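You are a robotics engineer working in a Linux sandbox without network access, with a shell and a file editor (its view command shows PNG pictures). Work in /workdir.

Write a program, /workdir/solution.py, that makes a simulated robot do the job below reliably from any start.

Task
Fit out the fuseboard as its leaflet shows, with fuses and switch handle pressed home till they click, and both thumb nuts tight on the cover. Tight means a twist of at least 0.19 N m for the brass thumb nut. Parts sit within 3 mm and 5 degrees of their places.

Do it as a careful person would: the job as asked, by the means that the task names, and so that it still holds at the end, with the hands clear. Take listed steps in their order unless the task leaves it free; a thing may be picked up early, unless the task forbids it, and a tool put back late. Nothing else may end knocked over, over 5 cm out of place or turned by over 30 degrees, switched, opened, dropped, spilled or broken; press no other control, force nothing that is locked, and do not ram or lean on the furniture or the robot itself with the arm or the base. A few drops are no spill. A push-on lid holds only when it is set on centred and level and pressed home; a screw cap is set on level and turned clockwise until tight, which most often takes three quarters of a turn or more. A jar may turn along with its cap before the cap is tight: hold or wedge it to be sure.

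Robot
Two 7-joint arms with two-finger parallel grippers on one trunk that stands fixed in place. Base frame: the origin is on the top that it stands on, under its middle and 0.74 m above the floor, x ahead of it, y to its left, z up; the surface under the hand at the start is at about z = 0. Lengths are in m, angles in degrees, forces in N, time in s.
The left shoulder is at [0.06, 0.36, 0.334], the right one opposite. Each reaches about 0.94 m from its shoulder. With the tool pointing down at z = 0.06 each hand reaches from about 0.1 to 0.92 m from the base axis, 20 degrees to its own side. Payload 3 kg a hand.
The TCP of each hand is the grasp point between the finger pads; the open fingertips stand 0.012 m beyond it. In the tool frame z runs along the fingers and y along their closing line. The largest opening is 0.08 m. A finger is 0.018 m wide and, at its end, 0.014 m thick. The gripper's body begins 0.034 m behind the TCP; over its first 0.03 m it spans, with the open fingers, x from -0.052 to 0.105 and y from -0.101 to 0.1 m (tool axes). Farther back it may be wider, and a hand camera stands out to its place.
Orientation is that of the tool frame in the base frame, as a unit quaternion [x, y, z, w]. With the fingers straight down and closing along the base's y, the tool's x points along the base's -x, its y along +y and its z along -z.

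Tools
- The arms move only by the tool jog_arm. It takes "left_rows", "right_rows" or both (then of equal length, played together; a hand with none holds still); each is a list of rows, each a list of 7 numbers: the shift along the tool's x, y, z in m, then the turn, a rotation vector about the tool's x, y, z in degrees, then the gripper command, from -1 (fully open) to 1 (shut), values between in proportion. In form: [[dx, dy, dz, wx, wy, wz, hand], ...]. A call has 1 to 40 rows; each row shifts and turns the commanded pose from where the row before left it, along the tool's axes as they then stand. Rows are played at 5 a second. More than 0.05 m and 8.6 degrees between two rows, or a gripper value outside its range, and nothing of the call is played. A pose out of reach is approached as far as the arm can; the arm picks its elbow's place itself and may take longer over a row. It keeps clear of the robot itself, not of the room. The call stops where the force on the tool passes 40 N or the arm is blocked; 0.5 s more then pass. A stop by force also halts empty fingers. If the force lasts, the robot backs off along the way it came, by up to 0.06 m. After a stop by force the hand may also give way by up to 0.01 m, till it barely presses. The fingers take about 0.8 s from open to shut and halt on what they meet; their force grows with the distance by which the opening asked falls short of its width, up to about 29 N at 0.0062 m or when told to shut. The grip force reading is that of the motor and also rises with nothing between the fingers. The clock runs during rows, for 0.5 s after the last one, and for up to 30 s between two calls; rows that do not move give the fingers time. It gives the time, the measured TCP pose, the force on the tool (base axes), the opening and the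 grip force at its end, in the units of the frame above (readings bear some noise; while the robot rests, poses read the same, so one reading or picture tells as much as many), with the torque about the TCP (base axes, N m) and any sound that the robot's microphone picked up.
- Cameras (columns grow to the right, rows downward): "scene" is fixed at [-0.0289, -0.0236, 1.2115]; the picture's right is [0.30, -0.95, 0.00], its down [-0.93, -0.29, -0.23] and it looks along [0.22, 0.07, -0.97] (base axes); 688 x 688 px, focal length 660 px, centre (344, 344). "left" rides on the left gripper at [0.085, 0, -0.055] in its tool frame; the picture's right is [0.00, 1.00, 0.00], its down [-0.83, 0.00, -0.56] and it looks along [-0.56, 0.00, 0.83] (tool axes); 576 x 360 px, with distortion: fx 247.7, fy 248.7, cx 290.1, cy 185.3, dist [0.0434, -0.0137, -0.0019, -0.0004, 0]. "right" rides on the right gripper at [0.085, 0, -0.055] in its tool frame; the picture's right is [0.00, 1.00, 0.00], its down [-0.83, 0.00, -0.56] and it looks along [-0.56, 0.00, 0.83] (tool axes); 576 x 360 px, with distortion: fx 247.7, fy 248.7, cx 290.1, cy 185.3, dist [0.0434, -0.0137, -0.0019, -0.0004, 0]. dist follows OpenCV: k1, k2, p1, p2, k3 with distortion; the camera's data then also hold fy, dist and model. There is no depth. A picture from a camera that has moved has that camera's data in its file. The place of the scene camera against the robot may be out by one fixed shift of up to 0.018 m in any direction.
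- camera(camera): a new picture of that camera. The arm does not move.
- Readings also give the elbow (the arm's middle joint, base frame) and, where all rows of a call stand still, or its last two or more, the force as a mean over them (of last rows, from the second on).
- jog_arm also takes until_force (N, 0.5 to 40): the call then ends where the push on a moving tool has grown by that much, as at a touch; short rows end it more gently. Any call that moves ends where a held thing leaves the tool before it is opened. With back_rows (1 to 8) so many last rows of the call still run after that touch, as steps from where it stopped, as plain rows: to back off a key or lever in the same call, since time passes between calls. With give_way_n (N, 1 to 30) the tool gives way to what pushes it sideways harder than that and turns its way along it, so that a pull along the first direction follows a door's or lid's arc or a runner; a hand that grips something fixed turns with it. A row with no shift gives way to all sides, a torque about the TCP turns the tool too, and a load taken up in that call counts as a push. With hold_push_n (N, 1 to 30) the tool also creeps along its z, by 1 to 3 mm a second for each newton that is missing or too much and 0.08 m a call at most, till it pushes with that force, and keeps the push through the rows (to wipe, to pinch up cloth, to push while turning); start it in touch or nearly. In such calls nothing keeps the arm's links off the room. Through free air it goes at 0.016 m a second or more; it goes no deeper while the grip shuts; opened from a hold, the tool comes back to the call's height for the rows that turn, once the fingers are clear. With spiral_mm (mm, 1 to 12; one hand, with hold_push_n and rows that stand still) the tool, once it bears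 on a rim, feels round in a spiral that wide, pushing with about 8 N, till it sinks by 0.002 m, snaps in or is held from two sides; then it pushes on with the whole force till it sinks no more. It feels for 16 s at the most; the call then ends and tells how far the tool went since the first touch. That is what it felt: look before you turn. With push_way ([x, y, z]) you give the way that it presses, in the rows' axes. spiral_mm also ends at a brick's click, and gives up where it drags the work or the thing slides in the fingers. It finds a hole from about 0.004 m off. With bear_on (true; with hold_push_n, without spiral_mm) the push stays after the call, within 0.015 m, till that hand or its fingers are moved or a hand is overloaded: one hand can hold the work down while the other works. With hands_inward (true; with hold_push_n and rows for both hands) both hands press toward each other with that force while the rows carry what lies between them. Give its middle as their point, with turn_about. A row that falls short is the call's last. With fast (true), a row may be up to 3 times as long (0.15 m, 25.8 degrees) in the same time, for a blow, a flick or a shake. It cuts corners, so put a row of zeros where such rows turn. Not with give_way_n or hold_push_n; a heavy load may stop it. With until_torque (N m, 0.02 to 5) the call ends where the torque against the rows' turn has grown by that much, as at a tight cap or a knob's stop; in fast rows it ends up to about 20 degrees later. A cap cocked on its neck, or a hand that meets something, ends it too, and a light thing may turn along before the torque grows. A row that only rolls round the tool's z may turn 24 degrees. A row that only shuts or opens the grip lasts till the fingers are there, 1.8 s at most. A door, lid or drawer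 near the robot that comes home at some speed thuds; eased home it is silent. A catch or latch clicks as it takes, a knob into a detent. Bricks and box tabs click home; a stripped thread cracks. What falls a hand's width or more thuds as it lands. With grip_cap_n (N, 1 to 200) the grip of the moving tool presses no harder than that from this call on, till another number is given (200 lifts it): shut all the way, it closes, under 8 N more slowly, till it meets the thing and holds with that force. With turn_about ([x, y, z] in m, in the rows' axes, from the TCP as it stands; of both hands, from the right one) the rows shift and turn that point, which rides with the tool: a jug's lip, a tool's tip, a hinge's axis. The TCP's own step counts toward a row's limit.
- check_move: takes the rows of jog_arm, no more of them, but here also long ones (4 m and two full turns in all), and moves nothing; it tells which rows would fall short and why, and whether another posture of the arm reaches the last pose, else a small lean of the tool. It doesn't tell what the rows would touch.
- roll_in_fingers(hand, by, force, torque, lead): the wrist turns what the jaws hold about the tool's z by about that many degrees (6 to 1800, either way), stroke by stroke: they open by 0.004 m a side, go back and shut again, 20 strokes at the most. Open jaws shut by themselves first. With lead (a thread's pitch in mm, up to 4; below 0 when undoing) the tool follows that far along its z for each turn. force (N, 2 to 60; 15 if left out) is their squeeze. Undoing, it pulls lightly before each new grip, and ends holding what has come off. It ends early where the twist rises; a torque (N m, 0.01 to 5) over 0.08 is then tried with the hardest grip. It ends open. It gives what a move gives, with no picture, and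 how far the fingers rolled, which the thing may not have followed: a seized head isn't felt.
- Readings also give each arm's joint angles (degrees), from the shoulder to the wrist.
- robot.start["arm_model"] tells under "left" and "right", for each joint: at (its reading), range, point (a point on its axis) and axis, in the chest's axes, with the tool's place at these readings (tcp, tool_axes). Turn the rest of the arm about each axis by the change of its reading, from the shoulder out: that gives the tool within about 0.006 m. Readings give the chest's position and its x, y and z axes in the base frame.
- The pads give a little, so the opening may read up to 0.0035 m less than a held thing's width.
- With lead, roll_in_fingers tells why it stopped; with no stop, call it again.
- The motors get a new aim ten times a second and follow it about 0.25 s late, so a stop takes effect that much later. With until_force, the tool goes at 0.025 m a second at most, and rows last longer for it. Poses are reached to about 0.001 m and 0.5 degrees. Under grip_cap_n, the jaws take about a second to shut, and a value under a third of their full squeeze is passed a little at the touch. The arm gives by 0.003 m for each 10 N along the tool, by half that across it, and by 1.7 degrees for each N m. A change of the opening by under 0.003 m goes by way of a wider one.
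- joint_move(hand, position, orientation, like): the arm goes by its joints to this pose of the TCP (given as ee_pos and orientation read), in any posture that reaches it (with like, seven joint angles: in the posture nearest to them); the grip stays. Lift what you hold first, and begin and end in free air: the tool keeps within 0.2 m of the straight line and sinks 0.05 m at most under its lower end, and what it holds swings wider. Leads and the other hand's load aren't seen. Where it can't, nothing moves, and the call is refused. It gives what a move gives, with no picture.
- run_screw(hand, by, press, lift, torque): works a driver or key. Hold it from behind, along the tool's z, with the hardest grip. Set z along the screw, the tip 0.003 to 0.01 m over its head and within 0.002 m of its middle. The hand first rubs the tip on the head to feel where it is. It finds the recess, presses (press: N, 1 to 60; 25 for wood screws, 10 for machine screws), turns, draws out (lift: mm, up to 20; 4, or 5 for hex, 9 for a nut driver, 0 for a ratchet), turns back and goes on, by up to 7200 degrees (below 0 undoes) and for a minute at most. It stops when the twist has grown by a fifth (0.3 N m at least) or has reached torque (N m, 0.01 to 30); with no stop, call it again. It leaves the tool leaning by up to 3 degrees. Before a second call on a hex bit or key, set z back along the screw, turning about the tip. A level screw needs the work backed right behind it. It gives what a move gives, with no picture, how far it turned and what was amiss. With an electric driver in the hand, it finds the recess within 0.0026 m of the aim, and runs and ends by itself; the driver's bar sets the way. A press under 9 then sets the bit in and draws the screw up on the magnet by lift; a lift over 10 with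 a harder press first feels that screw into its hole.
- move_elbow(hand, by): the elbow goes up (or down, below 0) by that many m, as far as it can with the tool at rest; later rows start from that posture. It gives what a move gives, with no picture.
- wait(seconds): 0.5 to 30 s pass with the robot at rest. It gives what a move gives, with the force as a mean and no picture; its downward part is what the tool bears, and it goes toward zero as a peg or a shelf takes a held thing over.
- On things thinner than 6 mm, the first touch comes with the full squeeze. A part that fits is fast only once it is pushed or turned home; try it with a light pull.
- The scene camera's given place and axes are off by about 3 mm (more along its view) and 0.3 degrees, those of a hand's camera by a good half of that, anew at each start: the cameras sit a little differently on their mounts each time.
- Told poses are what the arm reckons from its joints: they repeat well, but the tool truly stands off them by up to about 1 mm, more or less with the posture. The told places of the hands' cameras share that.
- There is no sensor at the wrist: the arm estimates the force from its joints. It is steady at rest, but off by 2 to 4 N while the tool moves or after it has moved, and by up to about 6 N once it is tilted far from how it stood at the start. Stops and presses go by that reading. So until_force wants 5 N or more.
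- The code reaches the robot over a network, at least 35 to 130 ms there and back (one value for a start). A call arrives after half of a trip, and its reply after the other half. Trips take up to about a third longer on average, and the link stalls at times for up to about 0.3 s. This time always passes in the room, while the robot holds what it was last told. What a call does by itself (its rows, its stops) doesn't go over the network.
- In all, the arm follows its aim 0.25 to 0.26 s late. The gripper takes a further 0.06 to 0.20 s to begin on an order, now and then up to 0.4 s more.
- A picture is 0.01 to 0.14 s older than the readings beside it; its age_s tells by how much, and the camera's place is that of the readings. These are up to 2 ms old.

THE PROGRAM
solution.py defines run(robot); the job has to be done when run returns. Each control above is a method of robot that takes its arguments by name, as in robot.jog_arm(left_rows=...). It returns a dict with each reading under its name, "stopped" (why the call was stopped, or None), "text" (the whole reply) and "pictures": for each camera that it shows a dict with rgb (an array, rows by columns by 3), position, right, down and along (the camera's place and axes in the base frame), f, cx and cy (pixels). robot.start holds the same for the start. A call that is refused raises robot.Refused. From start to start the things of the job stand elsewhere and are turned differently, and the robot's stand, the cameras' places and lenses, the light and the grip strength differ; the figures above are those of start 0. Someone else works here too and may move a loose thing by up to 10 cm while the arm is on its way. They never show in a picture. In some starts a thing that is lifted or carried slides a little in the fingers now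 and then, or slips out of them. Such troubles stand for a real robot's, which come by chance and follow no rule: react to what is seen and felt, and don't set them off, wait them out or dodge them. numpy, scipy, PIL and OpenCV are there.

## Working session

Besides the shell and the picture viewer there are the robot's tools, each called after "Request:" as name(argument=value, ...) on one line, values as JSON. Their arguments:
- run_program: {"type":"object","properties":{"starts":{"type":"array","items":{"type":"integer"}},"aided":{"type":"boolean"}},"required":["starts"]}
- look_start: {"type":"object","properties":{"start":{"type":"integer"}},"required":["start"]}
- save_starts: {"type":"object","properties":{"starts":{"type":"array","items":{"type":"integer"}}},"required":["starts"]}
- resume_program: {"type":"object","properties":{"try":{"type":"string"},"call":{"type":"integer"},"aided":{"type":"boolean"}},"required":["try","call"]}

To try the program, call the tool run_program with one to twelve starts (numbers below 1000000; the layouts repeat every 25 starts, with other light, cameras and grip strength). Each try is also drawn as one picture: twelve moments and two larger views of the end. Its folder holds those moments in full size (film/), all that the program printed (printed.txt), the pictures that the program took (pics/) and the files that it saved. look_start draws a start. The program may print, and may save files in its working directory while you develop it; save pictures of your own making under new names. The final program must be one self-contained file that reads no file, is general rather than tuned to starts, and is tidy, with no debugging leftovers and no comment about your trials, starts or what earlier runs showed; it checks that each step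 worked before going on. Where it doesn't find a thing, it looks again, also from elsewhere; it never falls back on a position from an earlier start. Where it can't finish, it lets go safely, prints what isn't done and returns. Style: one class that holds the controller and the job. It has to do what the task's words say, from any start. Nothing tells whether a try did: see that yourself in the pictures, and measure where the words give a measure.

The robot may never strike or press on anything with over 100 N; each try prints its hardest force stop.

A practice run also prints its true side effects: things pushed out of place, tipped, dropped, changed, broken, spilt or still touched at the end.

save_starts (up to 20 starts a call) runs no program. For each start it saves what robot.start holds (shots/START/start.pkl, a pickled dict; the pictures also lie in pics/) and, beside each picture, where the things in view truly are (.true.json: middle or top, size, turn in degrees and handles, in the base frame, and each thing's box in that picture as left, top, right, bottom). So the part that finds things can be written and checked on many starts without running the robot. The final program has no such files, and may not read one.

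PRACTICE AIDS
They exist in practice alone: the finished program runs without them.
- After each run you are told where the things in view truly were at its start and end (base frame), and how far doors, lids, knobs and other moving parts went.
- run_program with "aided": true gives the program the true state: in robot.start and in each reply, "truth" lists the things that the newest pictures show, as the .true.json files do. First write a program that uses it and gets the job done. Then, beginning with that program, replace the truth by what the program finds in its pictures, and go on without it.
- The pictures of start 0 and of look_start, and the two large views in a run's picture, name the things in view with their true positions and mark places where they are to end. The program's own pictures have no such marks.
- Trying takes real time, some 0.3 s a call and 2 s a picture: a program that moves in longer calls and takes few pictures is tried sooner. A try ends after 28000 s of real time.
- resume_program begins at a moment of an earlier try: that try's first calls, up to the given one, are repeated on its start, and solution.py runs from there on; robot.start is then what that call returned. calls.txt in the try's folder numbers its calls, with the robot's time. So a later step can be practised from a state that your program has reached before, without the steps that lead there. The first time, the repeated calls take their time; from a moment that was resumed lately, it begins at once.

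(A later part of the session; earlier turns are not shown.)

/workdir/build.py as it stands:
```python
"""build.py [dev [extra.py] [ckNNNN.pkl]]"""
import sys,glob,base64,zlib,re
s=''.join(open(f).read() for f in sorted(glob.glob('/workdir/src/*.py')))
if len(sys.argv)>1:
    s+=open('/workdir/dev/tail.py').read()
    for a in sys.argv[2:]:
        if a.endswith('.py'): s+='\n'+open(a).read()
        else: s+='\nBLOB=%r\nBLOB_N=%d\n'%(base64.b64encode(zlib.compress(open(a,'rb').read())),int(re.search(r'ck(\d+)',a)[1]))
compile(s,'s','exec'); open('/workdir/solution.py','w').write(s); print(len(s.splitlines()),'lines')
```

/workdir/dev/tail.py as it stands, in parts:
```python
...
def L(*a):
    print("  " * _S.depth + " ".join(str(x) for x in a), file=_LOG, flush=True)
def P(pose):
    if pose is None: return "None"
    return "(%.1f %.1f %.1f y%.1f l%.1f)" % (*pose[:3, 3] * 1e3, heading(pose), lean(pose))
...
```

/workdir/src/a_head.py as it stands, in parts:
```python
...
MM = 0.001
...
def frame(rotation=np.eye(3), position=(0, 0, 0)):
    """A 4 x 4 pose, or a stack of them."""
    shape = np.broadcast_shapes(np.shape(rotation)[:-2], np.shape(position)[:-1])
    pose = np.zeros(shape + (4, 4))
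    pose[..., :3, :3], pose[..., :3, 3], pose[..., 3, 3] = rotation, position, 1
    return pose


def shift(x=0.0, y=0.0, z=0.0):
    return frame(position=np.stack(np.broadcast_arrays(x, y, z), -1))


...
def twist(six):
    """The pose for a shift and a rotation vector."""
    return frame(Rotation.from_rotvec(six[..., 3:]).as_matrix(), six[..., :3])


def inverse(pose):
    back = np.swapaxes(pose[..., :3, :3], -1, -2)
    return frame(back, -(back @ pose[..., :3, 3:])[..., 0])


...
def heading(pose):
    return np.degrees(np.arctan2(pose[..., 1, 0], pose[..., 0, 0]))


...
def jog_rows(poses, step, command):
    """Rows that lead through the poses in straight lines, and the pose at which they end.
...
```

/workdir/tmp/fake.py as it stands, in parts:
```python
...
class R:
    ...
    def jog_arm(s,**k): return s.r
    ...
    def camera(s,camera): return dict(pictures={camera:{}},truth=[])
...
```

```bash
cd /workdir && cat dev/x_roll.py dev/x_nut.py | head -90; grep -l "roll_" runs/*/calls.txt | head; for f in $(grep -l "roll_" runs/*/calls.txt | head -8); do d=$(dirname $f); echo "== $d"; (cat $d/printed.txt; cat $d/log.txt 2>/dev/null) | grep -i -E "roll|twist|torque" | cut -c1-330 | head -12; done
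```

```text
def experiment(robot):
    hand = "right"
    def short(r): return [l for l in r["text"].split("\n") if not l.startswith(("left", "chest", "right_o", "right_elb"))]
    def nutstate():
        robot.camera(camera=hand); L("NUT", [(t["centre"], t["yaw"], t["foot_top_z"]) for t in _S.truth if "nut" in t["name"]])
    def jog(rows, **k): return robot.jog_arm(**{hand + "_rows": rows}, **k)
    L(list(robot.start.keys()))
    jog([[0, 0, 0, 0, 0, -24, 0.1]] * 9); nutstate()
    for by, torque in ((150, 0.08), (150, 0.08), (150, 0.08), (150, 0.08), (150, 0.22), (150, 0.22), (60, 0.3), (60, 0.5)):
        r = robot.roll_in_fingers(hand=hand, by=by, force=15, torque=torque, lead=1.0)
        L("ROLL", by, torque, short(r), {k: v for k, v in r.items() if not k.startswith(("left", "right", "chest", "text", "truth", "pictures"))}); nutstate()
        n = int(max(0, r[hand + "_joint angles"][6] + 100) // 24)
        if n: jog([[0, 0, 0, 0, 0, -24, 0.1]] * n)
    jog([[0, 0, 0, 0, 0, 0, 1]])
    for s in range(12):
        r = jog([[0, 0, 0, 0, 0, 4, 1]] + [[0, 0, 0, 0, 0, 0, 1]] * 2); nutstate()
    jog([[0, 0, 0, 0, 0, 0, 0.1]])
    for cap in (4, 8, 12, 16, 20, 25):
        jog([[0, 0, 0, 0, 0, 0, 1]] * 8, grip_cap_n=cap)
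        r = jog([[0, 0, 0, 0, 0, -4, 1]] * 4); L("cap", cap, r[hand + "_finger_force"]); nutstate()
        jog([[0, 0, 0, 0, 0, 0, 0.1]]); jog([[0, 0, 0, 0, 0, 16, 0.1]])
def tighten(self, nut):
    hand, way = self.take_hold_of_nut(nut)
    R = self.robot
    def jog(rows, **k):
        self.note(R.jog_arm(**{hand + "_rows": rows}, **k))
    self.glide(hand, way.low)
    view = self.look(hand); b = self.measure_board(view); self.move_board(b)
    goal = frame(way.pose[:3, :3], nut.pose[:3, 3] + [0, 0, NUT_GRIP])
    self.glide(hand, goal, step=0.01)
    L([(k, v) for k, v in self.readings.items() if "allow" in k], self.readings[hand + "_joint angles"])
    def nutstate():
        self.look(hand); L("NUT", [(t["centre"], t["yaw"], t["foot_top_z"]) for t in _S.truth if "nut" in t["name"]])
    if nut.seat[0, 3] < 0:
        for by in (1440, 1800):
            r = R.roll_in_fingers(hand=hand, by=by, force=15, torque=0.3, lead=1.0); self.note(r)
            L([l for l in r["text"].split("\n") if not l.startswith(("left", "right", "chest"))]); nutstate()
        self.aims[hand] = self.tool(hand)
    else:
        allow = [v for k, v in self.readings.items() if "allow" in k and k.startswith(hand)][0]
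        back = int((-allow[1] - 10) // 24)
        if back > 0: jog([[0, 0, 0, 0, 0, -24, 0.1]] * back)
        for s in range(12):
            jog([[0, 0, 0, 0, 0, 0, 1]])
            jog([[0, 0, 0.001 / 15, 0, 0, 24, 1]] * 9, until_torque=0.15)
            stop = self.readings["stopped"]
            L([(k, v) for k, v in self.readings.items() if "allow" in k], self.readings[hand + "_joint angles"])
            if stop: nutstate()
            if stop and s > 6: break
            jog([[0, 0, 0, 0, 0, 0, 0.1]]); jog([[0, 0, 0, 0, 0, -24, 0.1]] * 9)
        jog([[0, 0, 0, 0, 0, 0, 0.1]]); jog([[0, 0, 0, 0, 0, -24, 0.1]] * 3)
    nutstate()
    jog([[0, 0, 0, 0, 0, -2, 0.1]] * 2); jog([[0, 0, 0, 0, 0, 2, 0.1]] * 2)
    jog([[0, 0, 0, 0, 0, 0, 1]])
    for s in range(14):
        jog([[0, 0, 0, 0, 0, 3, 1]] + [[0, 0, 0, 0, 0, 0, 1]] * 2)
        L(self.readings[hand + "_wrist_torque"], self.readings[hand + "_finger_force"]); nutstate()
    jog([[0, 0, 0, 0, 0, 0, 0.1]]); nutstate()
    self.aims[hand] = self.tool(hand); self.withdraw(hand, way)
Fitter.tighten = tighten
runs/009_start4/calls.txt
runs/016_start3/calls.txt
runs/017_start3/calls.txt
runs/018_start3/calls.txt
runs/024_start20/calls.txt
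runs/026_start20/calls.txt
== runs/009_start4
roll t 234.6 cmd [ 77.2   1.4 131.5] at [ 79.3  -0.3 131.5] F [1.3 0.8 0.8] T [0.47, 0.11, 0.1] w 0.0 the jaws are shut, and hold nothing HEARD None
['stops so far: 3, the hardest at 50 N', 'fingers rolled: 0.0', 'strokes: 0', 'stopped: the jaws are shut, and hold nothing']
roll t 236.8 cmd [ 79.3  -0.3 131.5] at [ 79.3  -0.3 131.5] F [1.4 0.7 1. ] T [0.45, 0.07, 0.1] w 0.0 the jaws are shut, and hold nothing HEARD None
['stops so far: 3, the hardest at 50 N', 'fingers rolled: 0.0', 'strokes: 0', 'stopped: the jaws are shut, and hold nothing']
roll t 238.9 cmd [ 79.3  -0.3 131.5] at [ 79.3  -0.3 131.5] F [1.5 0.8 0.9] T [0.5, 0.08, 0.05] w 0.0 the jaws are shut, and hold nothing HEARD None
['stops so far: 3, the hardest at 50 N', 'fingers rolled: 0.0', 'strokes: 0', 'stopped: the jaws are shut, and hold nothing']
roll t 241.1 cmd [ 79.3  -0.3 131.5] at [ 79.3  -0.3 131.5] F [1.7 0.6 1. ] T [0.52, 0.03, 0.02] w 0.0 the jaws are shut, and hold nothing HEARD None
['stops so far: 3, the hardest at 50 N', 'fingers rolled: 0.0', 'strokes: 0', 'stopped: the jaws are shut, and hold nothing']
roll t 322.8 cmd [-140.7   -0.8  130.3] at [-140.7   -0.2  127.1] F [ 1.7  0.5 -1. ] T [0.34, 0.18, -0.02] w 0.0378  HEARD None
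['stops so far: 3, the hardest at 50 N', 'fingers rolled: 720.0', 'strokes: 6']
roll t 378.2 cmd [-140.7   -0.2  127.1] at [-140.8   -0.3  123.4] F [ 1.1  0.6 -0.5] T [0.44, 0.09, -0.01] w 0.0381  HEARD None
['stops so far: 3, the hardest at 50 N', 'fingers rolled: 720.0', 'strokes: 5']
== runs/016_start3
#93 t245 roll_ r   (338.1 119.2 126.4 y109.5 l179.6) F [-1.2, -1.0, -0.9] Tz 0.02 w38.5
['clock: 245.3', 'fingers rolled: 1060.0', 'strokes: 7']
#95 t311 roll_ r   (337.7 119.5 123.7 y109.0 l179.5) F [-1.1, -1.2, -0.6] Tz 0.11 w38.5
['clock: 311.2', 'fingers rolled: 900.0', 'strokes: 6']
#181 t409 jog_a l 9  (252.4 -83.5 127.2 y176.3 l179.8) F [1.2, 0.0, 1.7] Tz 0.04 w23.5 STOP stopped in row 4 (left hand): the torque grew by the amount asked; the commanded pose is now the measured one
#186 t415 jog_a l 9  (250.3 -83.7 127.6 y-150.5 l179.6) F [-2.1, 0.7, 1.0] Tz -0.01 w23.5 STOP stopped in row 4 (left hand): the torque grew by the amount asked; the commanded pose is now the measured one
#191 t422 jog_a l 9  (250.8 -83.1 126.3 y64.6 l179.8) F [-1.4, 0.7, 0.7] Tz 0.14 w23.5 STOP stopped in row 9 (left hand): the torque grew by the amount asked; the commanded pose is now the measured one
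#196 t428 jog_a l 9  (250.9 -83.1 126.1 y138.9 l179.9) F [-2.3, 1.8, 2.5] Tz -0.04 w23.5 STOP stopped in row 7 (left hand): the torque grew by the amount asked; the commanded pose is now the measured one
== runs/017_start3
['stopped', 'text', 'clock', 'left_ee_pos', 'left_orientation', 'left_wrist_force', 'left_mean force', 'left_wrist_torque', 'left_width', 'left_finger_force', 'left_joint angles', 'left_elbow', 'right_ee_pos', 'right_orientation', 'right_wrist_force', 'right_mean force', 'right_wrist_torque', 'right_width', 'right_finger_force',
#3 t323 roll_ r   (337.4 119.6 123.4 y175.2 l179.5) F [-1.5, -0.1, -0.5] Tz 0.0 w38.0
ROLL 150 0.08 ['clock: 322.9', 'right_ee_pos: [0.3374, 0.1196, 0.1234]', 'right_wrist_force: [-1.5, -0.1, -0.5]', 'right_mean force: [-1.69, 0.55, -0.29]', 'right_wrist_torque: [0.0, -0.21, 0.0]', 'right_width: 0.038', 'right_finger_force: 0.1', 'right_joint angles: [61.2, 19.7, -1.3, 126.4, 1.6, 34.0, 63.5]', 'fingers rolled: 1
== runs/018_start3
['stopped', 'text', 'clock', 'left_ee_pos', 'left_orientation', 'left_wrist_force', 'left_mean force', 'left_wrist_torque', 'left_width', 'left_finger_force', 'left_joint angles', 'left_elbow', 'right_ee_pos', 'right_orientation', 'right_wrist_force', 'right_mean force', 'right_wrist_torque', 'right_width', 'right_finger_force',
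#3 t323 roll_ r   (337.3 119.5 123.1 y175.3 l179.4) F [-1.2, 0.0, -0.4] Tz -0.01 w38.0
ROLL 150 0.08 ['clock: 322.8', 'right_ee_pos: [0.3373, 0.1195, 0.1231]', 'right_wrist_force: [-1.2, 0.0, -0.4]', 'right_mean force: [-1.38, 0.43, -0.39]', 'right_wrist_torque: [0.01, -0.2, -0.01]', 'right_width: 0.038', 'right_finger_force: 0.1', 'right_joint angles: [61.1, 19.8, -1.2, 126.4, 1.7, 34.0, 63.2]', 'fingers rolled: 
#6 t340 roll_ r   (337.7 119.5 122.8 y-53.7 l179.6) F [-2.0, 0.5, -0.7] Tz -0.01 w38.0 STOP the twist at the wrist rose to the torque asked for
ROLL 150 0.08 ['clock: 340.0', 'right_ee_pos: [0.3377, 0.1195, 0.1228]', 'right_wrist_force: [-2.0, 0.5, -0.7]', 'right_mean force: [-1.6, 0.31, -1.02]', 'right_wrist_torque: [-0.23, -0.12, -0.01]', 'right_width: 0.038', 'right_finger_force: 0.1', 'right_joint angles: [36.5, 21.6, 22.9, 126.1, -13.8, 34.9, -57.0]', 'fingers roll
#9 t354 roll_ r   (337.7 119.7 122.9 y-29.3 l179.8) F [-1.6, -0.5, -0.9] Tz -0.04 w38.0 STOP the twist at the wrist rose to the torque asked for
ROLL 150 0.08 ['clock: 353.9', 'right_ee_pos: [0.3377, 0.1197, 0.1229]', 'right_wrist_force: [-1.6, -0.5, -0.9]', 'right_mean force: [-1.68, -0.25, -0.9]', 'right_wrist_torque: [-0.02, -0.19, -0.04]', 'right_width: 0.038', 'right_finger_force: 0.1', 'right_joint angles: [32.0, 22.4, 27.3, 126.0, -17.3, 35.3, -78.9]', 'fingers ro
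#11 t367 roll_ r   (337.5 119.7 122.8 y-29.3 l179.8) F [-2.6, -0.7, -1.6] Tz -0.06 w38.0 STOP the twist at the wrist rose to the torque asked for
ROLL 150 0.08 ['clock: 367.1', 'right_ee_pos: [0.3375, 0.1197, 0.1228]', 'right_wrist_force: [-2.6, -0.7, -1.6]', 'right_mean force: [-2.48, -0.34, -1.7]', 'right_wrist_torque: [-0.09, -0.26, -0.06]', 'right_width: 0.038', 'right_finger_force: 0.1', 'right_joint angles: [31.8, 22.3, 27.5, 126.1, -17.5, 35.1, -78.7]', 'fingers ro
#13 t387 roll_ r   (337.6 119.9 122.8 y-119.2 l179.8) F [-1.7, -1.2, -0.4] Tz 0.01 w38.0
ROLL 150 0.22 ['clock: 386.6', 'right_ee_pos: [0.3376, 0.1199, 0.1228]', 'right_wrist_force: [-1.7, -1.2, -0.4]', 'right_mean force: [-1.99, -1.04, -0.76]', 'right_wrist_torque: [0.08, -0.14, 0.01]', 'right_width: 0.038', 'right_finger_force: 0.1', 'right_joint angles: [42.4, 20.7, 17.1, 126.5, -10.7, 33.9, 6.5]', 'fingers rolle
#16 t399 roll_ r   (337.1 119.4 122.9 y-173.1 l179.8) F [-1.8, 0.7, 0.1] Tz -0.07 w38.5
== runs/024_start20
roll 0.15 the twist at the wrist rose to the torque asked for 1.0 (-73.0, 0.115)
roll 0.19 the twist at the wrist rose to the torque asked for 1.0 (-73.0, 0.115)
roll 0.22 None 60.0 (-74.0, 0.115)
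== runs/026_start20
roll 0.19 the twist at the wrist rose to the torque asked for 2.0 2 12.7 -78.0 6 [0.2838, -0.129, 0.123]
roll 0.2 the twist at the wrist rose to the torque asked for 1.0 2 12.6 -78.0 1 [0.284, -0.129, 0.1226]
roll 0.21 None 40.0 1 5.5 -78.0 40 [0.2844, -0.1286, 0.1224]
roll 0.22 the twist at the wrist rose to the torque asked for 2.0 2 13.4 -78.0 15 [0.284, -0.1282, 0.1223]
roll 0.24 the twist at the wrist rose to the torque asked for 1.0 2 12.9 -78.0 10 [0.2841, -0.1283, 0.122]
roll 0.19 the twist at the wrist rose to the torque asked for 1.0 2 12.6 -78.0 2 [0.285, -0.1292, 0.1216]
roll 0.19 None 40.0 1 5.8 -78.0 40 [0.2849, -0.1294, 0.1216]
roll 0.19 the twist at the wrist rose to the torque asked for 17.0 2 13.5 -78.0 17 [0.2849, -0.1295, 0.1214]
```

```bash
cd /workdir && for r in 018_start3 024_start20 026_start20; do echo "== $r"; grep -v "^ *[<>]" runs/$r/log.txt | grep -v "^ROLL" | cut -c1-170 | head -75; done; ls runs | head -40 | tr '\n' ' '
```

```text
== 018_start3
/workdir/runs/018_start3
['stopped', 'text', 'clock', 'left_ee_pos', 'left_orientation', 'left_wrist_force', 'left_mean force', 'left_wrist_torque', 'left_width', 'left_finger_force', 'left_joint
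#1 t314 jog_a r 9  (338.2 118.8 123.9 y-34.4 l179.4) F [-0.6, 0.6, -0.8] Tz 0.04 w36.2
#2 camera right
NUT [([0.337, 0.119, 0.116], 57.0, [0.109, 0.123])]
#3 t323 roll_ r   (337.3 119.5 123.1 y175.3 l179.4) F [-1.2, 0.0, -0.4] Tz -0.01 w38.0
#4 camera right
NUT [([0.337, 0.119, 0.115], -94.0, [0.108, 0.122]), ([0.471, -0.022, 0.007], 90.0, [0.0, 0.014])]
#5 t325 jog_a r 6  (337.6 119.9 123.2 y-40.3 l179.7) F [-1.0, -0.5, -0.2] Tz 0.05 w36.0
#6 t340 roll_ r   (337.7 119.5 122.8 y-53.7 l179.6) F [-2.0, 0.5, -0.7] Tz -0.01 w38.0 STOP the twist at the wrist rose to the torque asked for
#7 camera right
NUT [([0.337, 0.119, 0.115], -144.0, [0.108, 0.122])]
#8 t341 jog_a r 1  (337.8 119.8 122.9 y-29.7 l179.7) F [-1.2, 1.1, -0.2] Tz 0.0 w36.0
#9 t354 roll_ r   (337.7 119.7 122.9 y-29.3 l179.8) F [-1.6, -0.5, -0.9] Tz -0.04 w38.0 STOP the twist at the wrist rose to the torque asked for
#10 camera right
NUT [([0.337, 0.119, 0.115], -148.0, [0.108, 0.122])]
#11 t367 roll_ r   (337.5 119.7 122.8 y-29.3 l179.8) F [-2.6, -0.7, -1.6] Tz -0.06 w38.0 STOP the twist at the wrist rose to the torque asked for
#12 camera right
NUT [([0.337, 0.119, 0.115], -150.0, [0.108, 0.122])]
#13 t387 roll_ r   (337.6 119.9 122.8 y-119.2 l179.8) F [-1.7, -1.2, -0.4] Tz 0.01 w38.0
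#14 camera right
NUT [([0.337, 0.119, 0.115], -153.0, [0.108, 0.122]), ([0.471, -0.022, 0.007], 90.0, [0.0, 0.014])]
#15 t388 jog_a r 4  (338.2 119.6 122.9 y-23.1 l179.8) F [-0.6, 0.4, -0.2] Tz -0.08 w36.0
#16 t399 roll_ r   (337.1 119.4 122.9 y-173.1 l179.8) F [-1.8, 0.7, 0.1] Tz -0.07 w38.5
#17 camera right
NUT [([0.338, 0.119, 0.115], -155.0, [0.108, 0.122]), ([0.471, -0.022, 0.007], 90.0, [0.0, 0.014])]
#18 t401 jog_a r 6  (336.7 119.8 123.4 y-28.5 l179.8) F [-1.8, -1.3, -1.0] Tz 0.1 w35.5
#19 t408 roll_ r   (337.9 120.4 122.9 y-89.2 l179.8) F [-1.1, -0.6, -0.3] Tz 0.06 w38.2
#20 camera right
NUT [([0.338, 0.119, 0.115], -155.0, [0.108, 0.122])]
#21 t410 jog_a r 3  (337.7 120.0 122.8 y-17.2 l179.7) F [-2.7, -0.4, 0.1] Tz 0.04 w36.2
#22 t417 roll_ r   (337.7 119.4 124.1 y-77.2 l179.7) F [-0.5, -0.1, -2.1] Tz -0.04 w38.5
#23 camera right
NUT [([0.338, 0.119, 0.115], -155.0, [0.108, 0.122])]
#24 t419 jog_a r 2  (337.1 119.7 123.3 y-29.3 l179.9) F [-1.4, -0.5, -0.4] Tz -0.05 w36.5
#25 t420 jog_a r 1  (337.1 119.9 123.4 y-29.4 l179.9) F [-0.9, -0.4, 0.8] Tz -0.12 w23.8
#26 t421 jog_a r 3  (337.6 119.7 123.4 y-33.2 l179.9) F [-1.2, 0.2, -0.2] Tz 0.08 w23.5
#27 camera right
NUT [([0.337, 0.119, 0.115], -155.0, [0.108, 0.122])]
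#28 t422 jog_a r 3  (337.7 119.6 123.4 y-37.0 l179.8) F [-1.5, -0.8, -0.7] Tz 0.09 w23.5
#29 camera right
NUT [([0.337, 0.119, 0.115], -156.0, [0.108, 0.122])]
#30 t423 jog_a r 3  (337.5 119.8 123.4 y-41.0 l179.9) F [-1.3, -0.4, -0.3] Tz 0.22 w23.5
#31 camera right
NUT [([0.337, 0.119, 0.115], -159.0, [0.108, 0.122])]
#32 t425 jog_a r 3  (337.7 119.7 123.3 y-44.7 l180.0) F [-2.2, -0.9, 1.4] Tz 0.27 w23.5
#33 camera right
NUT [([0.337, 0.119, 0.115], -162.0, [0.108, 0.122])]
#34 t426 jog_a r 3  (337.6 119.8 123.3 y-48.8 l179.9) F [-0.2, -1.6, -0.1] Tz 0.18 w23.5
#35 camera right
NUT [([0.337, 0.119, 0.115], -165.0, [0.108, 0.122])]
#36 t427 jog_a r 3  (337.5 119.9 123.3 y-52.8 l179.9) F [-1.5, 1.9, -2.1] Tz 0.29 w23.8
#37 camera right
NUT [([0.337, 0.119, 0.115], -166.0, [0.108, 0.122])]
#38 t428 jog_a r 3  (337.6 119.8 123.3 y-56.9 l179.9) F [-1.7, 0.6, -0.6] Tz 0.16 w24.0
#39 camera right
NUT [([0.337, 0.119, 0.115], -166.0, [0.108, 0.122])]
#40 t430 jog_a r 3  (337.5 120.2 123.2 y-60.9 l179.9) F [-1.9, 0.4, 1.3] Tz 0.12 w24.0
#41 camera right
NUT [([0.337, 0.119, 0.115], -166.0, [0.108, 0.122])]
#42 t431 jog_a r 3  (337.8 119.7 123.2 y-65.1 l179.9) F [-2.7, -3.0, 0.5] Tz 0.09 w24.0
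#43 camera right
NUT [([0.337, 0.119, 0.115], -166.0, [0.108, 0.122])]
#44 t432 jog_a r 3  (337.6 120.0 123.1 y-69.2 l179.9) F [-1.6, -1.7, 0.5] Tz 0.03 w23.8
#45 camera right
NUT [([0.337, 0.119, 0.115], -166.0, [0.108, 0.122])]
#46 t433 jog_a r 3  (337.6 120.1 123.1 y-73.3 l180.0) F [-2.6, -0.3, -0.9] Tz -0.05 w23.5
#47 camera right
NUT [([0.337, 0.119, 0.115], -166.0, [0.108, 0.122])]
#48 t435 jog_a r 3  (337.7 120.0 123.1 y-77.0 l179.8) F [-1.1, -0.3, -2.0] Tz 0.22 w23.5
#49 camera right
NUT [([0.337, 0.119, 0.115], -167.0, [0.108, 0.122])]
#50 t436 jog_a r 1  (337.7 120.0 123.1 y-77.0 l179.8) F [-1.0, 0.7, -2.2] Tz -0.01 w35.5
#51 t439 jog_a r 8  (337.7 119.9 123.4 y-77.0 l179.8) F [-1.7, -0.4, -1.3] Tz 0.0 w24.0
#52 t440 jog_a r 4  (337.5 120.1 123.4 y-61.2 l179.9) F [-2.1, 0.7, -0.8] Tz -0.06 w24.8
== 024_start20
/workdir/runs/024_start20
start (174.0, 0.116)
light (102.0, 0.115) 6.7 0.0245
light (30.0, 0.115) 7.2 0.0245
light (-41.0, 0.115) 4.6 0.0247
light (-57.0, 0.115) 4.6 0.0242
light (-60.0, 0.115) 5.0 0.0245
light (-63.0, 0.115) 6.0 0.0247
light (-63.0, 0.115) 4.7 0.0247
light (-64.0, 0.115) 3.8 0.0245
light (-64.0, 0.115) 4.9 0.025
zero -0.069 0.017 (-64.0, 0.115)
shut 24.1 (-64.0, 0.115)
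step 3 (-64.0, 0.115) T 0.071 first 0.12 0.0242
step 6 (-64.0, 0.115) T -0.031 first 0.06 0.0242
step 9 (-64.0, 0.115) T -0.014 first 0.05 0.0242
step 12 (-64.0, 0.115) T -0.033 first 0.05 0.024
step 15 (-64.0, 0.115) T -0.059 first -0.09 0.024
step 18 (-63.0, 0.115) T -0.072 first -0.01 0.0238
step 21 (-64.0, 0.115) T 0.054 first 0.01 0.0238
step 24 (-64.0, 0.115) T 0.054 first 0.03 0.0238
step 27 (-65.0, 0.115) T 0.054 first 0.09 0.0238
step 30 (-65.0, 0.115) T 0.137 first 0.09 0.024
step 33 (-65.0, 0.115) T 0.019 first 0.02 0.024
step 36 (-65.0, 0.115) T 0.074 first 0.11 0.0242
step 39 (-65.0, 0.115) T 0.041 first 0.03 0.0242
step 42 (-65.0, 0.115) T -0.023 first -0.08 0.0242
step 45 (-65.0, 0.115) T -0.041 first -0.03 0.024
step 48 (-65.0, 0.115) T -0.106 first -0.13 0.024
step 51 (-65.0, 0.115) T -0.076 first -0.02 0.0238
step 54 (-65.0, 0.115) T 0.081 first 0.13 0.0238
step 57 (-66.0, 0.115) T 0.133 first 0.13 0.0238
step 60 (-66.0, 0.115) T 0.107 first 0.05 0.024
step 63 (-66.0, 0.115) T 0.108 first 0.12 0.024
step 66 (-66.0, 0.115) T 0.096 first 0.10 0.0242
zero -0.024 0.022 (-66.0, 0.115)
fast (-69.0, 0.115)
open (-69.0, 0.115)
fast (-70.0, 0.115)
open (-70.0, 0.115)
fast (-71.0, 0.115)
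open (-71.0, 0.115)
slow (-72.0, 0.115)
open (-72.0, 0.115)
slow (-73.0, 0.115)
open (-73.0, 0.115)
roll 0.15 the twist at the wrist rose to the torque asked for 1.0 (-73.0, 0.115)
roll 0.19 the twist at the wrist rose to the torque asked for 1.0 (-73.0, 0.115)
roll 0.22 None 60.0 (-74.0, 0.115)
== 026_start20
/workdir/runs/026_start20
start -71.0
grip 0.15 th 0.1 [None, None, None, None] -71.0
grip 0.15 th 0.15 [None, None, None, None] -71.0
grip 0.15 th 0.2 [None, None, None, None] -71.0
grip 0.15 th 0.25 [None, None, None, None] -71.0
grip 1 th 0.19 [1, 1, 3, 1] -71.0
grip 1 th 0.25 [None, None, 38, 35] -73.0
grip 1 th 0.3 [None, None, None, None] -74.0
grip 1 th 0.35 [None, None, None, None] -76.0
grip 1 th 0.4 [None, None, None, None] -77.0
grip 1 th 0.45 [None, None, None, None] -78.0
roll 0.19 the twist at the wrist rose to the torque asked for 2.0 2 12.7 -78.0 6 [0.2838, -0.129, 0.123]
roll 0.2 the twist at the wrist rose to the torque asked for 1.0 2 12.6 -78.0 1 [0.284, -0.129, 0.1226]
roll 0.21 None 40.0 1 5.5 -78.0 40 [0.2844, -0.1286, 0.1224]
roll 0.22 the twist at the wrist rose to the torque asked for 2.0 2 13.4 -78.0 15 [0.284, -0.1282, 0.1223]
roll 0.24 the twist at the wrist rose to the torque asked for 1.0 2 12.9 -78.0 10 [0.2841, -0.1283, 0.122]
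roll 0.19 the twist at the wrist rose to the torque asked for 1.0 2 12.6 -78.0 2 [0.285, -0.1292, 0.1216]
roll 0.19 None 40.0 1 5.8 -78.0 40 [0.2849, -0.1294, 0.1216]
roll 0.19 the twist at the wrist rose to the torque asked for 17.0 2 13.5 -78.0 17 [0.2849, -0.1295, 0.1214]
003_start4 004_start4 005_start4 006_start4 007_start13 008_start4 009_start4 010_start0 010_start1 010_start2 010_start4 010_start5 010_start6 011_start10 011_start11 011_start12 011_start13 011_start14 011_start15 011_start3 011_start7 011_start8 011_start9 012_start16 012_start17 012_start18 012_start19 012_start20 012_start21 012_start22 012_start23 012_start24 013_start0 014_start0 014_start3 015_start1 015_start3 016_start0 016_start3 016_start8 
```

```bash
cd /workdir && cat > dev/twlib.py <<'EOF'
class TW:
    def __init__(s, robot, hand):
        s.R, s.hand = robot._r, hand; s.r = s.R.start
        s.mid = s.aim = s.tool(); s.g = 0.15
    def tool(s): return frame(Rotation.from_quat(s.r[s.hand + "_orientation"]).as_matrix(), s.r[s.hand + "_ee_pos"])
    def jog(s, rows, **k):
        s.r = s.R.jog_arm(**{s.hand + "_rows": rows}, **k)
        if s.r["stopped"]: s.aim = s.tool()
        else:
            for row in rows: s.aim = s.aim @ twist(np.append(row[:3], np.radians(row[3:6])))
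        return s.r["stopped"]
    def at(s): return heading(inverse(s.mid) @ s.tool())
    def nut(s):
        t = s.R.camera(camera=s.hand)["truth"]; p = s.mid[:3, 3]
        n = min([x for x in t if "nut" in x["name"]], key=lambda x: np.linalg.norm(p - x["centre"]))
        return int(n["yaw"]) if np.linalg.norm(p - n["centre"]) < 0.04 else None
    def roll(s, goal, g, step=24, **k):
        d = goal - heading(inverse(s.mid) @ s.aim); n = int(abs(d) // step) + 1
        return s.jog([[0] * 6 + [g]] + [[0] * 5 + [round(d / n, 1), g]] * n + [[0] * 6 + [g]] * (2 if n < 38 else 0), **k)
    def glide(s, pose, g=0.15, **k):
        return s.jog(jog_rows([s.aim, pose], 0.01, g)[0], **k)
    def T(s): return s.r[s.hand + "_wrist_torque"][2]
    def w(s): return s.r[s.hand + "_width"] * 1e3
    def F(s): return s.r[s.hand + "_finger_force"]
    def ladder(s, start, ths=(0.06, 0.1, 0.14, 0.18, 0.21, 0.25, 0.3), g=1, n=6):
        out = []
        for th in ths:
            s.roll(start + 30, 0.15); s.roll(start, 0.15)
            st = s.jog([[0] * 6 + [g]] + [[0] * 5 + [6, g]] * n, until_torque=th)
            out.append("%.2f:%s" % (th, round(s.at() - start) if st else "no"))
        s.roll(start, 0.15)
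        return " ".join(out)
EOF
cat > dev/x_tw4.py <<'EOF'
def experiment(robot):
    t = TW(robot, "right"); L("start", t.nut(), P(t.mid), t.r["right_joint angles"])
    L("air", t.ladder(-100, (0.03, 0.06, 0.1), 0.15))
    L("ladder", t.ladder(-100), t.nut())
    t.roll(-60, 0.15); L("zero", t.T()); t.roll(-60, 1); L("shut", t.T(), t.w(), t.F()); out = []
    for a in range(-57, 10, 3):
        t.roll(a, 1); out.append("%.2f/%.1f" % (t.T(), t.w()))
    L(*out, t.nut(), t.r["right_wrist_force"]); t.roll(9, 0.15); L("open", t.T())
    for k in range(3):
        t.roll(60, 0.15); t.roll(30, 1, 6); t.roll(30, 0.15); L("undo", t.nut())
    t.roll(60, 0.15); t.roll(0, 1, 6); t.roll(0, 0.15); L("undo", t.nut())
    t.roll(-100, 0.15); t.roll(-100, 1)
    for a in range(-94, 100, 6):
        t.roll(a, 1); L(a, t.T(), t.w(), t.nut())
EOF
python build.py dev dev/twlib.py dev/x_tw4.py
```

```text
2085 lines
```

Request:
resume_program(try="043_start109", call=525, aided=true)

```text
start 109: the program ran to its end; ended at 1073 s after 145 calls; force stops 0; side effects: sr board nut1 is still touched; picture: runs/044_start109/film.png
truly, at the start (base frame, m): spare fuseboard middle [0.309, 0.183, 0.06], turned -96.0 degrees; red fuse shield middle [0.606, -0.072, 0.008], turned -92.0 degrees; blue fuse shield middle [0.462, -0.068, 0.008], turned 0.0 degrees; white fuse shield middle [0.613, -0.144, 0.008], turned 68.0 degrees; white fuse shield middle [0.493, 0.21, 0.008], turned 4.0 degrees; yellow fuse shield middle [0.116, -0.066, 0.008], turned 30.0 degrees; clear fuse cover middle [0.403, 0.564, 0.033], turned -89.0 degrees; red fuse carrier middle [0.261, 0.429, 0.011], turned -140.0 degrees; blue fuse carrier middle [0.598, 0.513, 0.02], turned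 -54.0 degrees; white fuse carrier middle [0.099, 0.618, 0.02], turned -39.0 degrees; green fuse carrier middle [0.16, 0.741, 0.02], turned 53.0 degrees; white fuse carrier middle [0.235, 0.578, 0.02], turned 59.0 degrees; yellow fuse carrier middle [0.506, 0.365, 0.02], turned 113.0 degrees; main switch handle middle [0.456, 0.027, 0.012], turned -25.0 degrees; brass thumb nut middle [0.501, 0.077, 0.007], turned 138.0 degrees; brass thumb nut middle [0.375, -0.087, 0.007], turned 39.0 degrees
truly, at the end (base frame, m): spare fuseboard middle [0.309, 0.184, 0.06], turned -96.0 degrees; red fuse shield middle [0.321, 0.294, 0.066], turned -96.0 degrees; blue fuse shield middle [0.317, 0.262, 0.066], turned -96.0 degrees; white fuse shield middle [0.314, 0.23, 0.066], turned 84.0 degrees; green fuse shield middle [0.311, 0.198, 0.066], turned 84.0 degrees; white fuse shield middle [0.307, 0.166, 0.066], turned -96.0 degrees; yellow fuse shield middle [0.304, 0.135, 0.066], turned 84.0 degrees; clear fuse cover middle [0.312, 0.215, 0.091], turned 84.0 degrees; red fuse carrier middle [0.321, 0.293, 0.083], turned 84.0 degrees; blue fuse carrier middle [0.317, 0.262, 0.083], turned -96.0 degrees; white fuse carrier middle [0.314, 0.229, 0.083], turned 84.0 degrees; green fuse carrier middle [0.31, 0.198, 0.083], turned -96.0 degrees; white fuse carrier middle [0.307, 0.166, 0.083], turned -96.0 degrees; yellow fuse carrier middle [0.303, 0.134, 0.083], turned 84.0 degrees; main switch handle middle [0.295, 0.055, 0.082], turned -96.0 degrees; brass thumb nut middle [0.324, 0.323, 0.115], turned 157.0 degrees
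calls 0 clock 894.2 cpu 2
```

```bash
cd /workdir; cat runs/044_start109/log.txt | cut -c1-400 | awk 'NR<=12{print} NR>12{printf "%s:%s/%.1f/%s  ", $1,$2,$3,$4}'
```

```text
/workdir/runs/044_start109
start 161 (323.1 322.5 125.0 y-60.3 l179.8) [41.1, 54.1, 39.0, 78.7, -36.3, 59.7, -32.9]
air 0.03:no 0.06:no 0.10:no
ladder 0.06:2 0.10:1 0.14:2 0.18:no 0.21:32 0.25:no 0.30:no 159
zero -0.05
shut -0.05 24.1 29.2
-0.03/24.1 -0.03/24.1 -0.11/24.1 -0.11/24.1 -0.10/23.8 -0.22/23.8 0.00/23.8 -0.10/23.8 0.01/23.8 0.04/24.1 -0.08/24.1 -0.14/24.1 -0.07/24.1 -0.11/24.1 -0.10/23.8 -0.15/23.8 -0.05/23.8 0.09/23.8 -0.02/23.8 -0.08/24.1 -0.05/24.1 0.06/24.1 -0.03/24.1 158 [4.6, 2.0, -2.2]
open -0.18
undo 158
undo 159
undo 159
undo 159
-94:0.12/23.8/159  -88:-0.1/24.1/159  -82:-0.13/24.1/159  -76:-0.18/23.8/159  -70:-0.11/23.8/159  -64:0.01/23.8/159  -58:-0.04/24.1/159  -52:-0.27/24.1/159  -46:-0.32/23.8/159  -40:-0.11/23.8/159  -34:0.05/23.8/159  -28:-0.06/24.1/158  -22:-0.07/24.1/158  -16:-0.2/23.8/158  -10:-0.12/23.8/158  -4:0.09/23.8/158  2:0.06/24.1/158  8:0.01/24.1/158  14:-0.11/23.8/158  20:-0.15/23.8/158  26:0.15/23.8/158  32:0.09/24.1/158  38:-0.03/24.1/158  44:-0.08/23.8/158  50:-0.13/23.8/158  56:0.18/23.8/157  62:0.14/24.1/157  68:0.01/24.1/157  74:-0.05/23.8/157  80:-0.15/23.8/157  86:0.06/23.8/157  92:-0.01/24.1/157  98:-0.03/24.1/157  
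```

```bash
cd /workdir && for r in 032_start51 033_start51; do echo "== $r"; cut -c1-260 runs/$r/log.txt | head -30; done
cat > dev/x_tw4.py <<'EOF'
def experiment(robot):
    t = TW(robot, "right"); L("start", t.nut())
    def zero(n=6):
        v = [t.R.wait(seconds=0.5)["right_wrist_torque"][2] for _ in range(n)]
        return "%.3f+-%.3f" % (np.mean(v), np.std(v))
    for a in (-100, -50, 0, 50):
        t.roll(a + 24, 0.15); t.roll(a, 0.15); u = zero(); t.roll(a - 24, 0.15); t.roll(a, 0.15); v = zero()
        t.roll(a + 24, 0.15); t.roll(a - 3, 0.15); t.roll(a, 0.15); L(a, "ccw", u, "cw", v, "cw3", zero())
    for pre in (6, 24):
        out = []
        for th in (0.14, 0.18, 0.21, 0.25, 0.3, 0.35):
            t.roll(-100 - pre, 0.15); t.roll(-100, 0.15)
            st = t.jog([[0] * 6 + [1]] + [[0] * 5 + [6, 1]] * 6, until_torque=th)
            out.append("%.2f:%s" % (th, round(t.at() + 100) if st else "no")); t.roll(-60, 0.15)
        L("pre", pre, *out, t.nut())
    out = []
    for th in (0.03, 0.06, 0.1, 0.14):
        t.roll(-60, 0.15); t.roll(-40, 0.15)
        st = t.jog([[0] * 6 + [0.15]] + [[0] * 5 + [-6, 0.15]] * 6, until_torque=th); out.append("%.2f:%s" % (th, round(t.at() + 40) if st else "no"))
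    L("air back", *out)
    for by, tq in ((40, 0.22), (40, 0.3), (-60, 0.5), (-60, 0.5)):
        t.roll(0, 0.15); t.r = t.R.roll_in_fingers(hand="right", by=by, force=60, torque=tq); t.aim = t.tool()
        L("roll", by, tq, t.r["stopped"], t.r.get("fingers rolled"), t.nut()); t.glide(t.mid)
    for dx in (4, 7, 9, -7, -9):
        t.glide(t.mid); 
        t.glide(t.mid @ shift(dx * MM)); t.jog([[0] * 6 + [1]]); w = t.w()
        t.jog([[0] * 5 + [-6, 1]] * 6, turn_about=[-dx * MM, 0, 0]); t.aim = t.tool(); T = t.T(); t.jog([[0] * 6 + [0.15]])
        L("undo dx", dx, w, T, t.nut())
    t.glide(t.mid)
EOF
python build.py dev dev/twlib.py dev/x_tw4.py
```

```text
== 032_start51
/workdir/runs/032_start51
down 24/0.21:no 24/0.15:no 24/0.10:no 18/0.15:no 18/0.10:no 12/0.15:no 12/0.10:no 24/0.21:no 24/0.21:no 24/0.21:no 24/0.21:no 24/0.21:no
6/0.17:no 6/0.19:28 6/0.21:no 6/0.25:no 6/0.30:no 6/0.17:no 6/0.19:no 6/0.21:32 6/0.25:no 6/0.30:no
12/0.17:no 12/0.19:no 12/0.21:38 12/0.25:no 12/0.30:no 12/0.17:92 12/0.19:2 12/0.21:no 12/0.25:no 12/0.30:no
18/0.17:no 18/0.19:no 18/0.21:no 18/0.25:no 18/0.30:no 18/0.17:no 18/0.19:no 18/0.21:no 18/0.25:no 18/0.30:no
24/0.17:no 24/0.19:no 24/0.21:no 24/0.25:no 24/0.30:no 24/0.17:no 24/0.19:no 24/0.21:no 24/0.25:no 24/0.30:no
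== 033_start51
/workdir/runs/033_start51
width 0.0242
ccw -0.158 cw -0.148
ccw -0.045 cw -0.055
ccw -0.293 cw -0.245
pre 0 speed 3 0.17:no 0.19:no 0.21:no 0.25:no 0.17:no 0.19:no 0.21:no 0.25:no 0.17:34 0.19:no 0.21:no 0.25:no
pre 0 speed 6 0.17:35 0.19:no 0.21:no 0.25:no 0.17:no 0.19:no 0.21:no 0.25:no 0.17:7 0.19:no 0.21:no 0.25:no
pre 6 speed 3 0.17:7 0.19:no 0.21:no 0.25:no 0.17:no 0.19:no 0.21:no 0.25:no 0.17:40 0.19:no 0.21:no 0.25:no
pre 6 speed 6 0.17:no 0.19:no 0.21:no 0.25:no 0.17:no 0.19:41 0.21:no 0.25:no 0.17:no 0.19:no 0.21:no 0.25:no
pre 12 speed 3 0.17:38 0.19:45 0.21:no 0.25:no 0.17:no 0.19:no 0.21:no 0.25:no 0.17:no 0.19:no 0.21:no 0.25:no
pre 12 speed 6 0.17:no 0.19:no 0.21:no 0.25:no 0.17:no 0.19:no 0.21:no 0.25:no 0.17:no 0.19:no 0.21:no 0.25:no
2100 lines
```

Request:
resume_program(try="043_start109", call=525, aided=true)

```text
start 109: the program ran to its end; ended at 1237 s after 210 calls; force stops 0; side effects: none; picture: runs/045_start109/film.png
truly, at the start (base frame, m): spare fuseboard middle [0.309, 0.183, 0.06], turned -96.0 degrees; red fuse shield middle [0.606, -0.072, 0.008], turned -92.0 degrees; blue fuse shield middle [0.462, -0.068, 0.008], turned 0.0 degrees; white fuse shield middle [0.613, -0.144, 0.008], turned 68.0 degrees; white fuse shield middle [0.493, 0.21, 0.008], turned 4.0 degrees; yellow fuse shield middle [0.116, -0.066, 0.008], turned 30.0 degrees; clear fuse cover middle [0.403, 0.564, 0.033], turned -89.0 degrees; red fuse carrier middle [0.261, 0.429, 0.011], turned -140.0 degrees; blue fuse carrier middle [0.598, 0.513, 0.02], turned -54.0 degrees; white fuse carrier middle [0.099, 0.618, 0.02], turned -39.0 degrees; green fuse carrier middle [0.16, 0.741, 0.02], turned 53.0 degrees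; white fuse carrier middle [0.235, 0.578, 0.02], turned 59.0 degrees; yellow fuse carrier middle [0.506, 0.365, 0.02], turned 113.0 degrees; main switch handle middle [0.456, 0.027, 0.012], turned -25.0 degrees; brass thumb nut middle [0.501, 0.077, 0.007], turned 138.0 degrees; brass thumb nut middle [0.375, -0.087, 0.007], turned 39.0 degrees
truly, at the end (base frame, m): spare fuseboard middle [0.307, 0.184, 0.06], turned -95.0 degrees; red fuse shield middle [0.317, 0.294, 0.066], turned -95.0 degrees; blue fuse shield middle [0.314, 0.263, 0.066], turned -95.0 degrees; white fuse shield middle [0.311, 0.23, 0.066], turned 85.0 degrees; green fuse shield middle [0.309, 0.198, 0.066], turned 85.0 degrees; white fuse shield middle [0.305, 0.167, 0.066], turned -96.0 degrees; yellow fuse shield middle [0.302, 0.135, 0.066], turned 85.0 degrees; clear fuse cover middle [0.309, 0.215, 0.091], turned 85.0 degrees; red fuse carrier middle [0.317, 0.294, 0.083], turned 85.0 degrees; blue fuse carrier middle [0.314, 0.262, 0.083], turned -95.0 degrees; white fuse carrier middle [0.311, 0.23, 0.083], turned 85.0 degrees; green fuse carrier middle [0.308, 0.198, 0.083], turned -96.0 degrees; white fuse carrier middle [0.305, 0.166, 0.083], turned -95.0 degrees; yellow fuse carrier middle [0.302, 0.134, 0.083], turned 85.0 degrees; main switch handle middle [0.294, 0.055, 0.082], turned -95.0 degrees; brass thumb nut middle [0.32, 0.324, 0.115], turned 161.0 degrees
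calls 0 clock 894.2 cpu 1
```

```bash
cd /workdir; cat runs/045_start109/log.txt | cut -c1-400
```

```text
/workdir/runs/045_start109
start 161
-100 ccw -0.208+-0.007 cw -0.212+-0.013 cw3 -0.082+-0.016
-50 ccw -0.223+-0.007 cw -0.133+-0.014 cw3 -0.268+-0.009
0 ccw -0.210+-0.015 cw -0.148+-0.007 cw3 -0.130+-0.010
50 ccw -0.063+-0.005 cw -0.143+-0.018 cw3 -0.027+-0.009
pre 6 0.14:2 0.18:no 0.21:no 0.25:2 0.30:no 0.35:no 159
pre 24 0.14:2 0.18:3 0.21:no 0.25:no 0.30:no 0.35:no 158
air back 0.03:no 0.06:-30 0.10:no 0.14:no
roll 40 0.22 the twist at the wrist rose to the torque asked for 1.0 158
roll 40 0.3 None 40.0 157
roll -60 0.5 None -60.0 158
roll -60 0.5 None -60.0 159
undo dx 4 24.1 -0.43 159
undo dx 7 24.1 -0.28 160
undo dx 9 24.1 -0.42 161
undo dx -7 23.8 -0.33 161
undo dx -9 24.1 -0.22 161
```

```bash
cd /workdir && cat > dev/x_tw4.py <<'EOF'
def experiment(robot):
    hand = "right"; t = TW(robot, hand); L("start", t.nut())
    for name, step, n, rest in (("fast", 24, 2, 0), ("slow", 6, 4, 0), ("fast+2", 24, 2, 2)):
        out = []
        for k in range(10):
            t.roll(-60 + 3 * k - step * n, 0.15)
            t.jog([[0] * 6 + [1]] + [[0] * 5 + [step, 1]] * n + [[0] * 6 + [1]] * rest); a = t.T()
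            t.jog([[0] * 6 + [0.15]]); out.append("%.2f" % (a - t.T()))
        L(name, *out, t.nut())
    t.roll(0, 0.15)
EOF
python build.py dev dev/twlib.py dev/x_tw4.py
```

```text
2081 lines
```

Request:
resume_program(try="043_start109", call=525, aided=true)

```text
start 109: the program ran to its end; ended at 1039 s after 95 calls; force stops 0; side effects: none; picture: runs/046_start109/film.png
truly, at the start (base frame, m): spare fuseboard middle [0.309, 0.183, 0.06], turned -96.0 degrees; red fuse shield middle [0.606, -0.072, 0.008], turned -92.0 degrees; blue fuse shield middle [0.462, -0.068, 0.008], turned 0.0 degrees; white fuse shield middle [0.613, -0.144, 0.008], turned 68.0 degrees; white fuse shield middle [0.493, 0.21, 0.008], turned 4.0 degrees; yellow fuse shield middle [0.116, -0.066, 0.008], turned 30.0 degrees; clear fuse cover middle [0.403, 0.564, 0.033], turned -89.0 degrees; red fuse carrier middle [0.261, 0.429, 0.011], turned -140.0 degrees; blue fuse carrier middle [0.598, 0.513, 0.02], turned -54.0 degrees; white fuse carrier middle [0.099, 0.618, 0.02], turned -39.0 degrees; green fuse carrier middle [0.16, 0.741, 0.02], turned 53.0 degrees; white fuse carrier middle [0.235, 0.578, 0.02], turned 59.0 degrees; yellow fuse carrier middle [0.506, 0.365, 0.02], turned 113.0 degrees; main switch handle middle [0.456, 0.027, 0.012], turned -25.0 degrees; brass thumb nut middle [0.501, 0.077, 0.007], turned 138.0 degrees; brass thumb nut middle [0.375, -0.087, 0.007], turned 39.0 degrees
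truly, at the end (base frame, m): spare fuseboard middle [0.309, 0.184, 0.06], turned -96.0 degrees; red fuse shield middle [0.322, 0.294, 0.066], turned -96.0 degrees; blue fuse shield middle [0.318, 0.262, 0.066], turned -96.0 degrees; white fuse shield middle [0.315, 0.23, 0.066], turned 84.0 degrees; green fuse shield middle [0.311, 0.198, 0.066], turned 84.0 degrees; white fuse shield middle [0.308, 0.166, 0.066], turned -96.0 degrees; yellow fuse shield middle [0.304, 0.135, 0.066], turned 84.0 degrees; clear fuse cover middle [0.312, 0.215, 0.091], turned 84.0 degrees; red fuse carrier middle [0.321, 0.293, 0.083], turned 84.0 degrees; blue fuse carrier middle [0.318, 0.261, 0.083], turned -96.0 degrees; white fuse carrier middle [0.314, 0.229, 0.083], turned 84.0 degrees; green fuse carrier middle [0.311, 0.197, 0.083], turned -96.0 degrees; white fuse carrier middle [0.308, 0.166, 0.083], turned -96.0 degrees; yellow fuse carrier middle [0.304, 0.134, 0.083], turned 84.0 degrees; main switch handle middle [0.295, 0.055, 0.082], turned -96.0 degrees; brass thumb nut middle [0.325, 0.323, 0.115], turned 157.0 degrees
calls 0 clock 894.2 cpu 1
```

```bash
cd /workdir; cat runs/046_start109/log.txt | cut -c1-400; cat tmp/t27.py | head -40; cat runs/043_start111/pics/515_left.json
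```

```text
/workdir/runs/046_start109
start 161
fast 0.15 0.09 0.07 0.12 0.07 -0.06 0.09 0.22 0.33 0.20 159
slow 0.19 0.21 0.14 0.05 0.03 -0.03 -0.05 0.11 0.21 0.19 158
fast+2 0.11 0.07 0.07 0.02 0.02 -0.05 -0.11 -0.01 0.16 0.27 157
import sys; sys.path.insert(0,'tmp')
from t22 import *
SH=SHAPES['cover']
def err(p,q): return '%.0fmm %.0fdeg'%(1e3*np.linalg.norm(apply(p,SH.centre[None])-apply(q,SH.centre[None])),min(angle(p,q),angle(p@turn('z',180.),q)))
for name in sys.argv[1:]:
    V,known,tr=case76() if name=='76' else case(name)
    if name=='76': known+=[mk('leaflet',None,shift(.644,0)@turn('z',-90.))]
    c=mk('cover','brown'); c.last=np.array([.45,.1]) if name=='76' else V[0].ck.cover.last; T=pickle.load(open(f'tmp/cover_{name}.pkl','rb'))
    seat=known[0].pose@shift(-.03,0,.0585); t=time.time(); find_cover(V[::2] if name=='76' else V[-3:],c,[seat,raised(seat,.012)],known)
    print(name,'%.2f'%c.score,c.pose is not None and (err(c.pose,T),lean(c.pose)),'%.0fs'%(time.time()-t),'hover','%.2f'%settle([V[-1] if name=='76' else V[0]],c,c.pose,boxes_of(known))[0],flush=True)
{"position": [0.395, 0.0729, 0.2325], "right": [0.6917, -0.7222, -0.0004], "down": [-0.5966, -0.5717, 0.5631], "along": [-0.4069, -0.3893, -0.8263], "f": 247.7, "cx": 290.1, "cy": 185.3, "fy": 248.7, "dist": [0.0434, -0.0137, -0.0019, -0.0004, 0], "model": "radial", "age_s": 0.045}
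```

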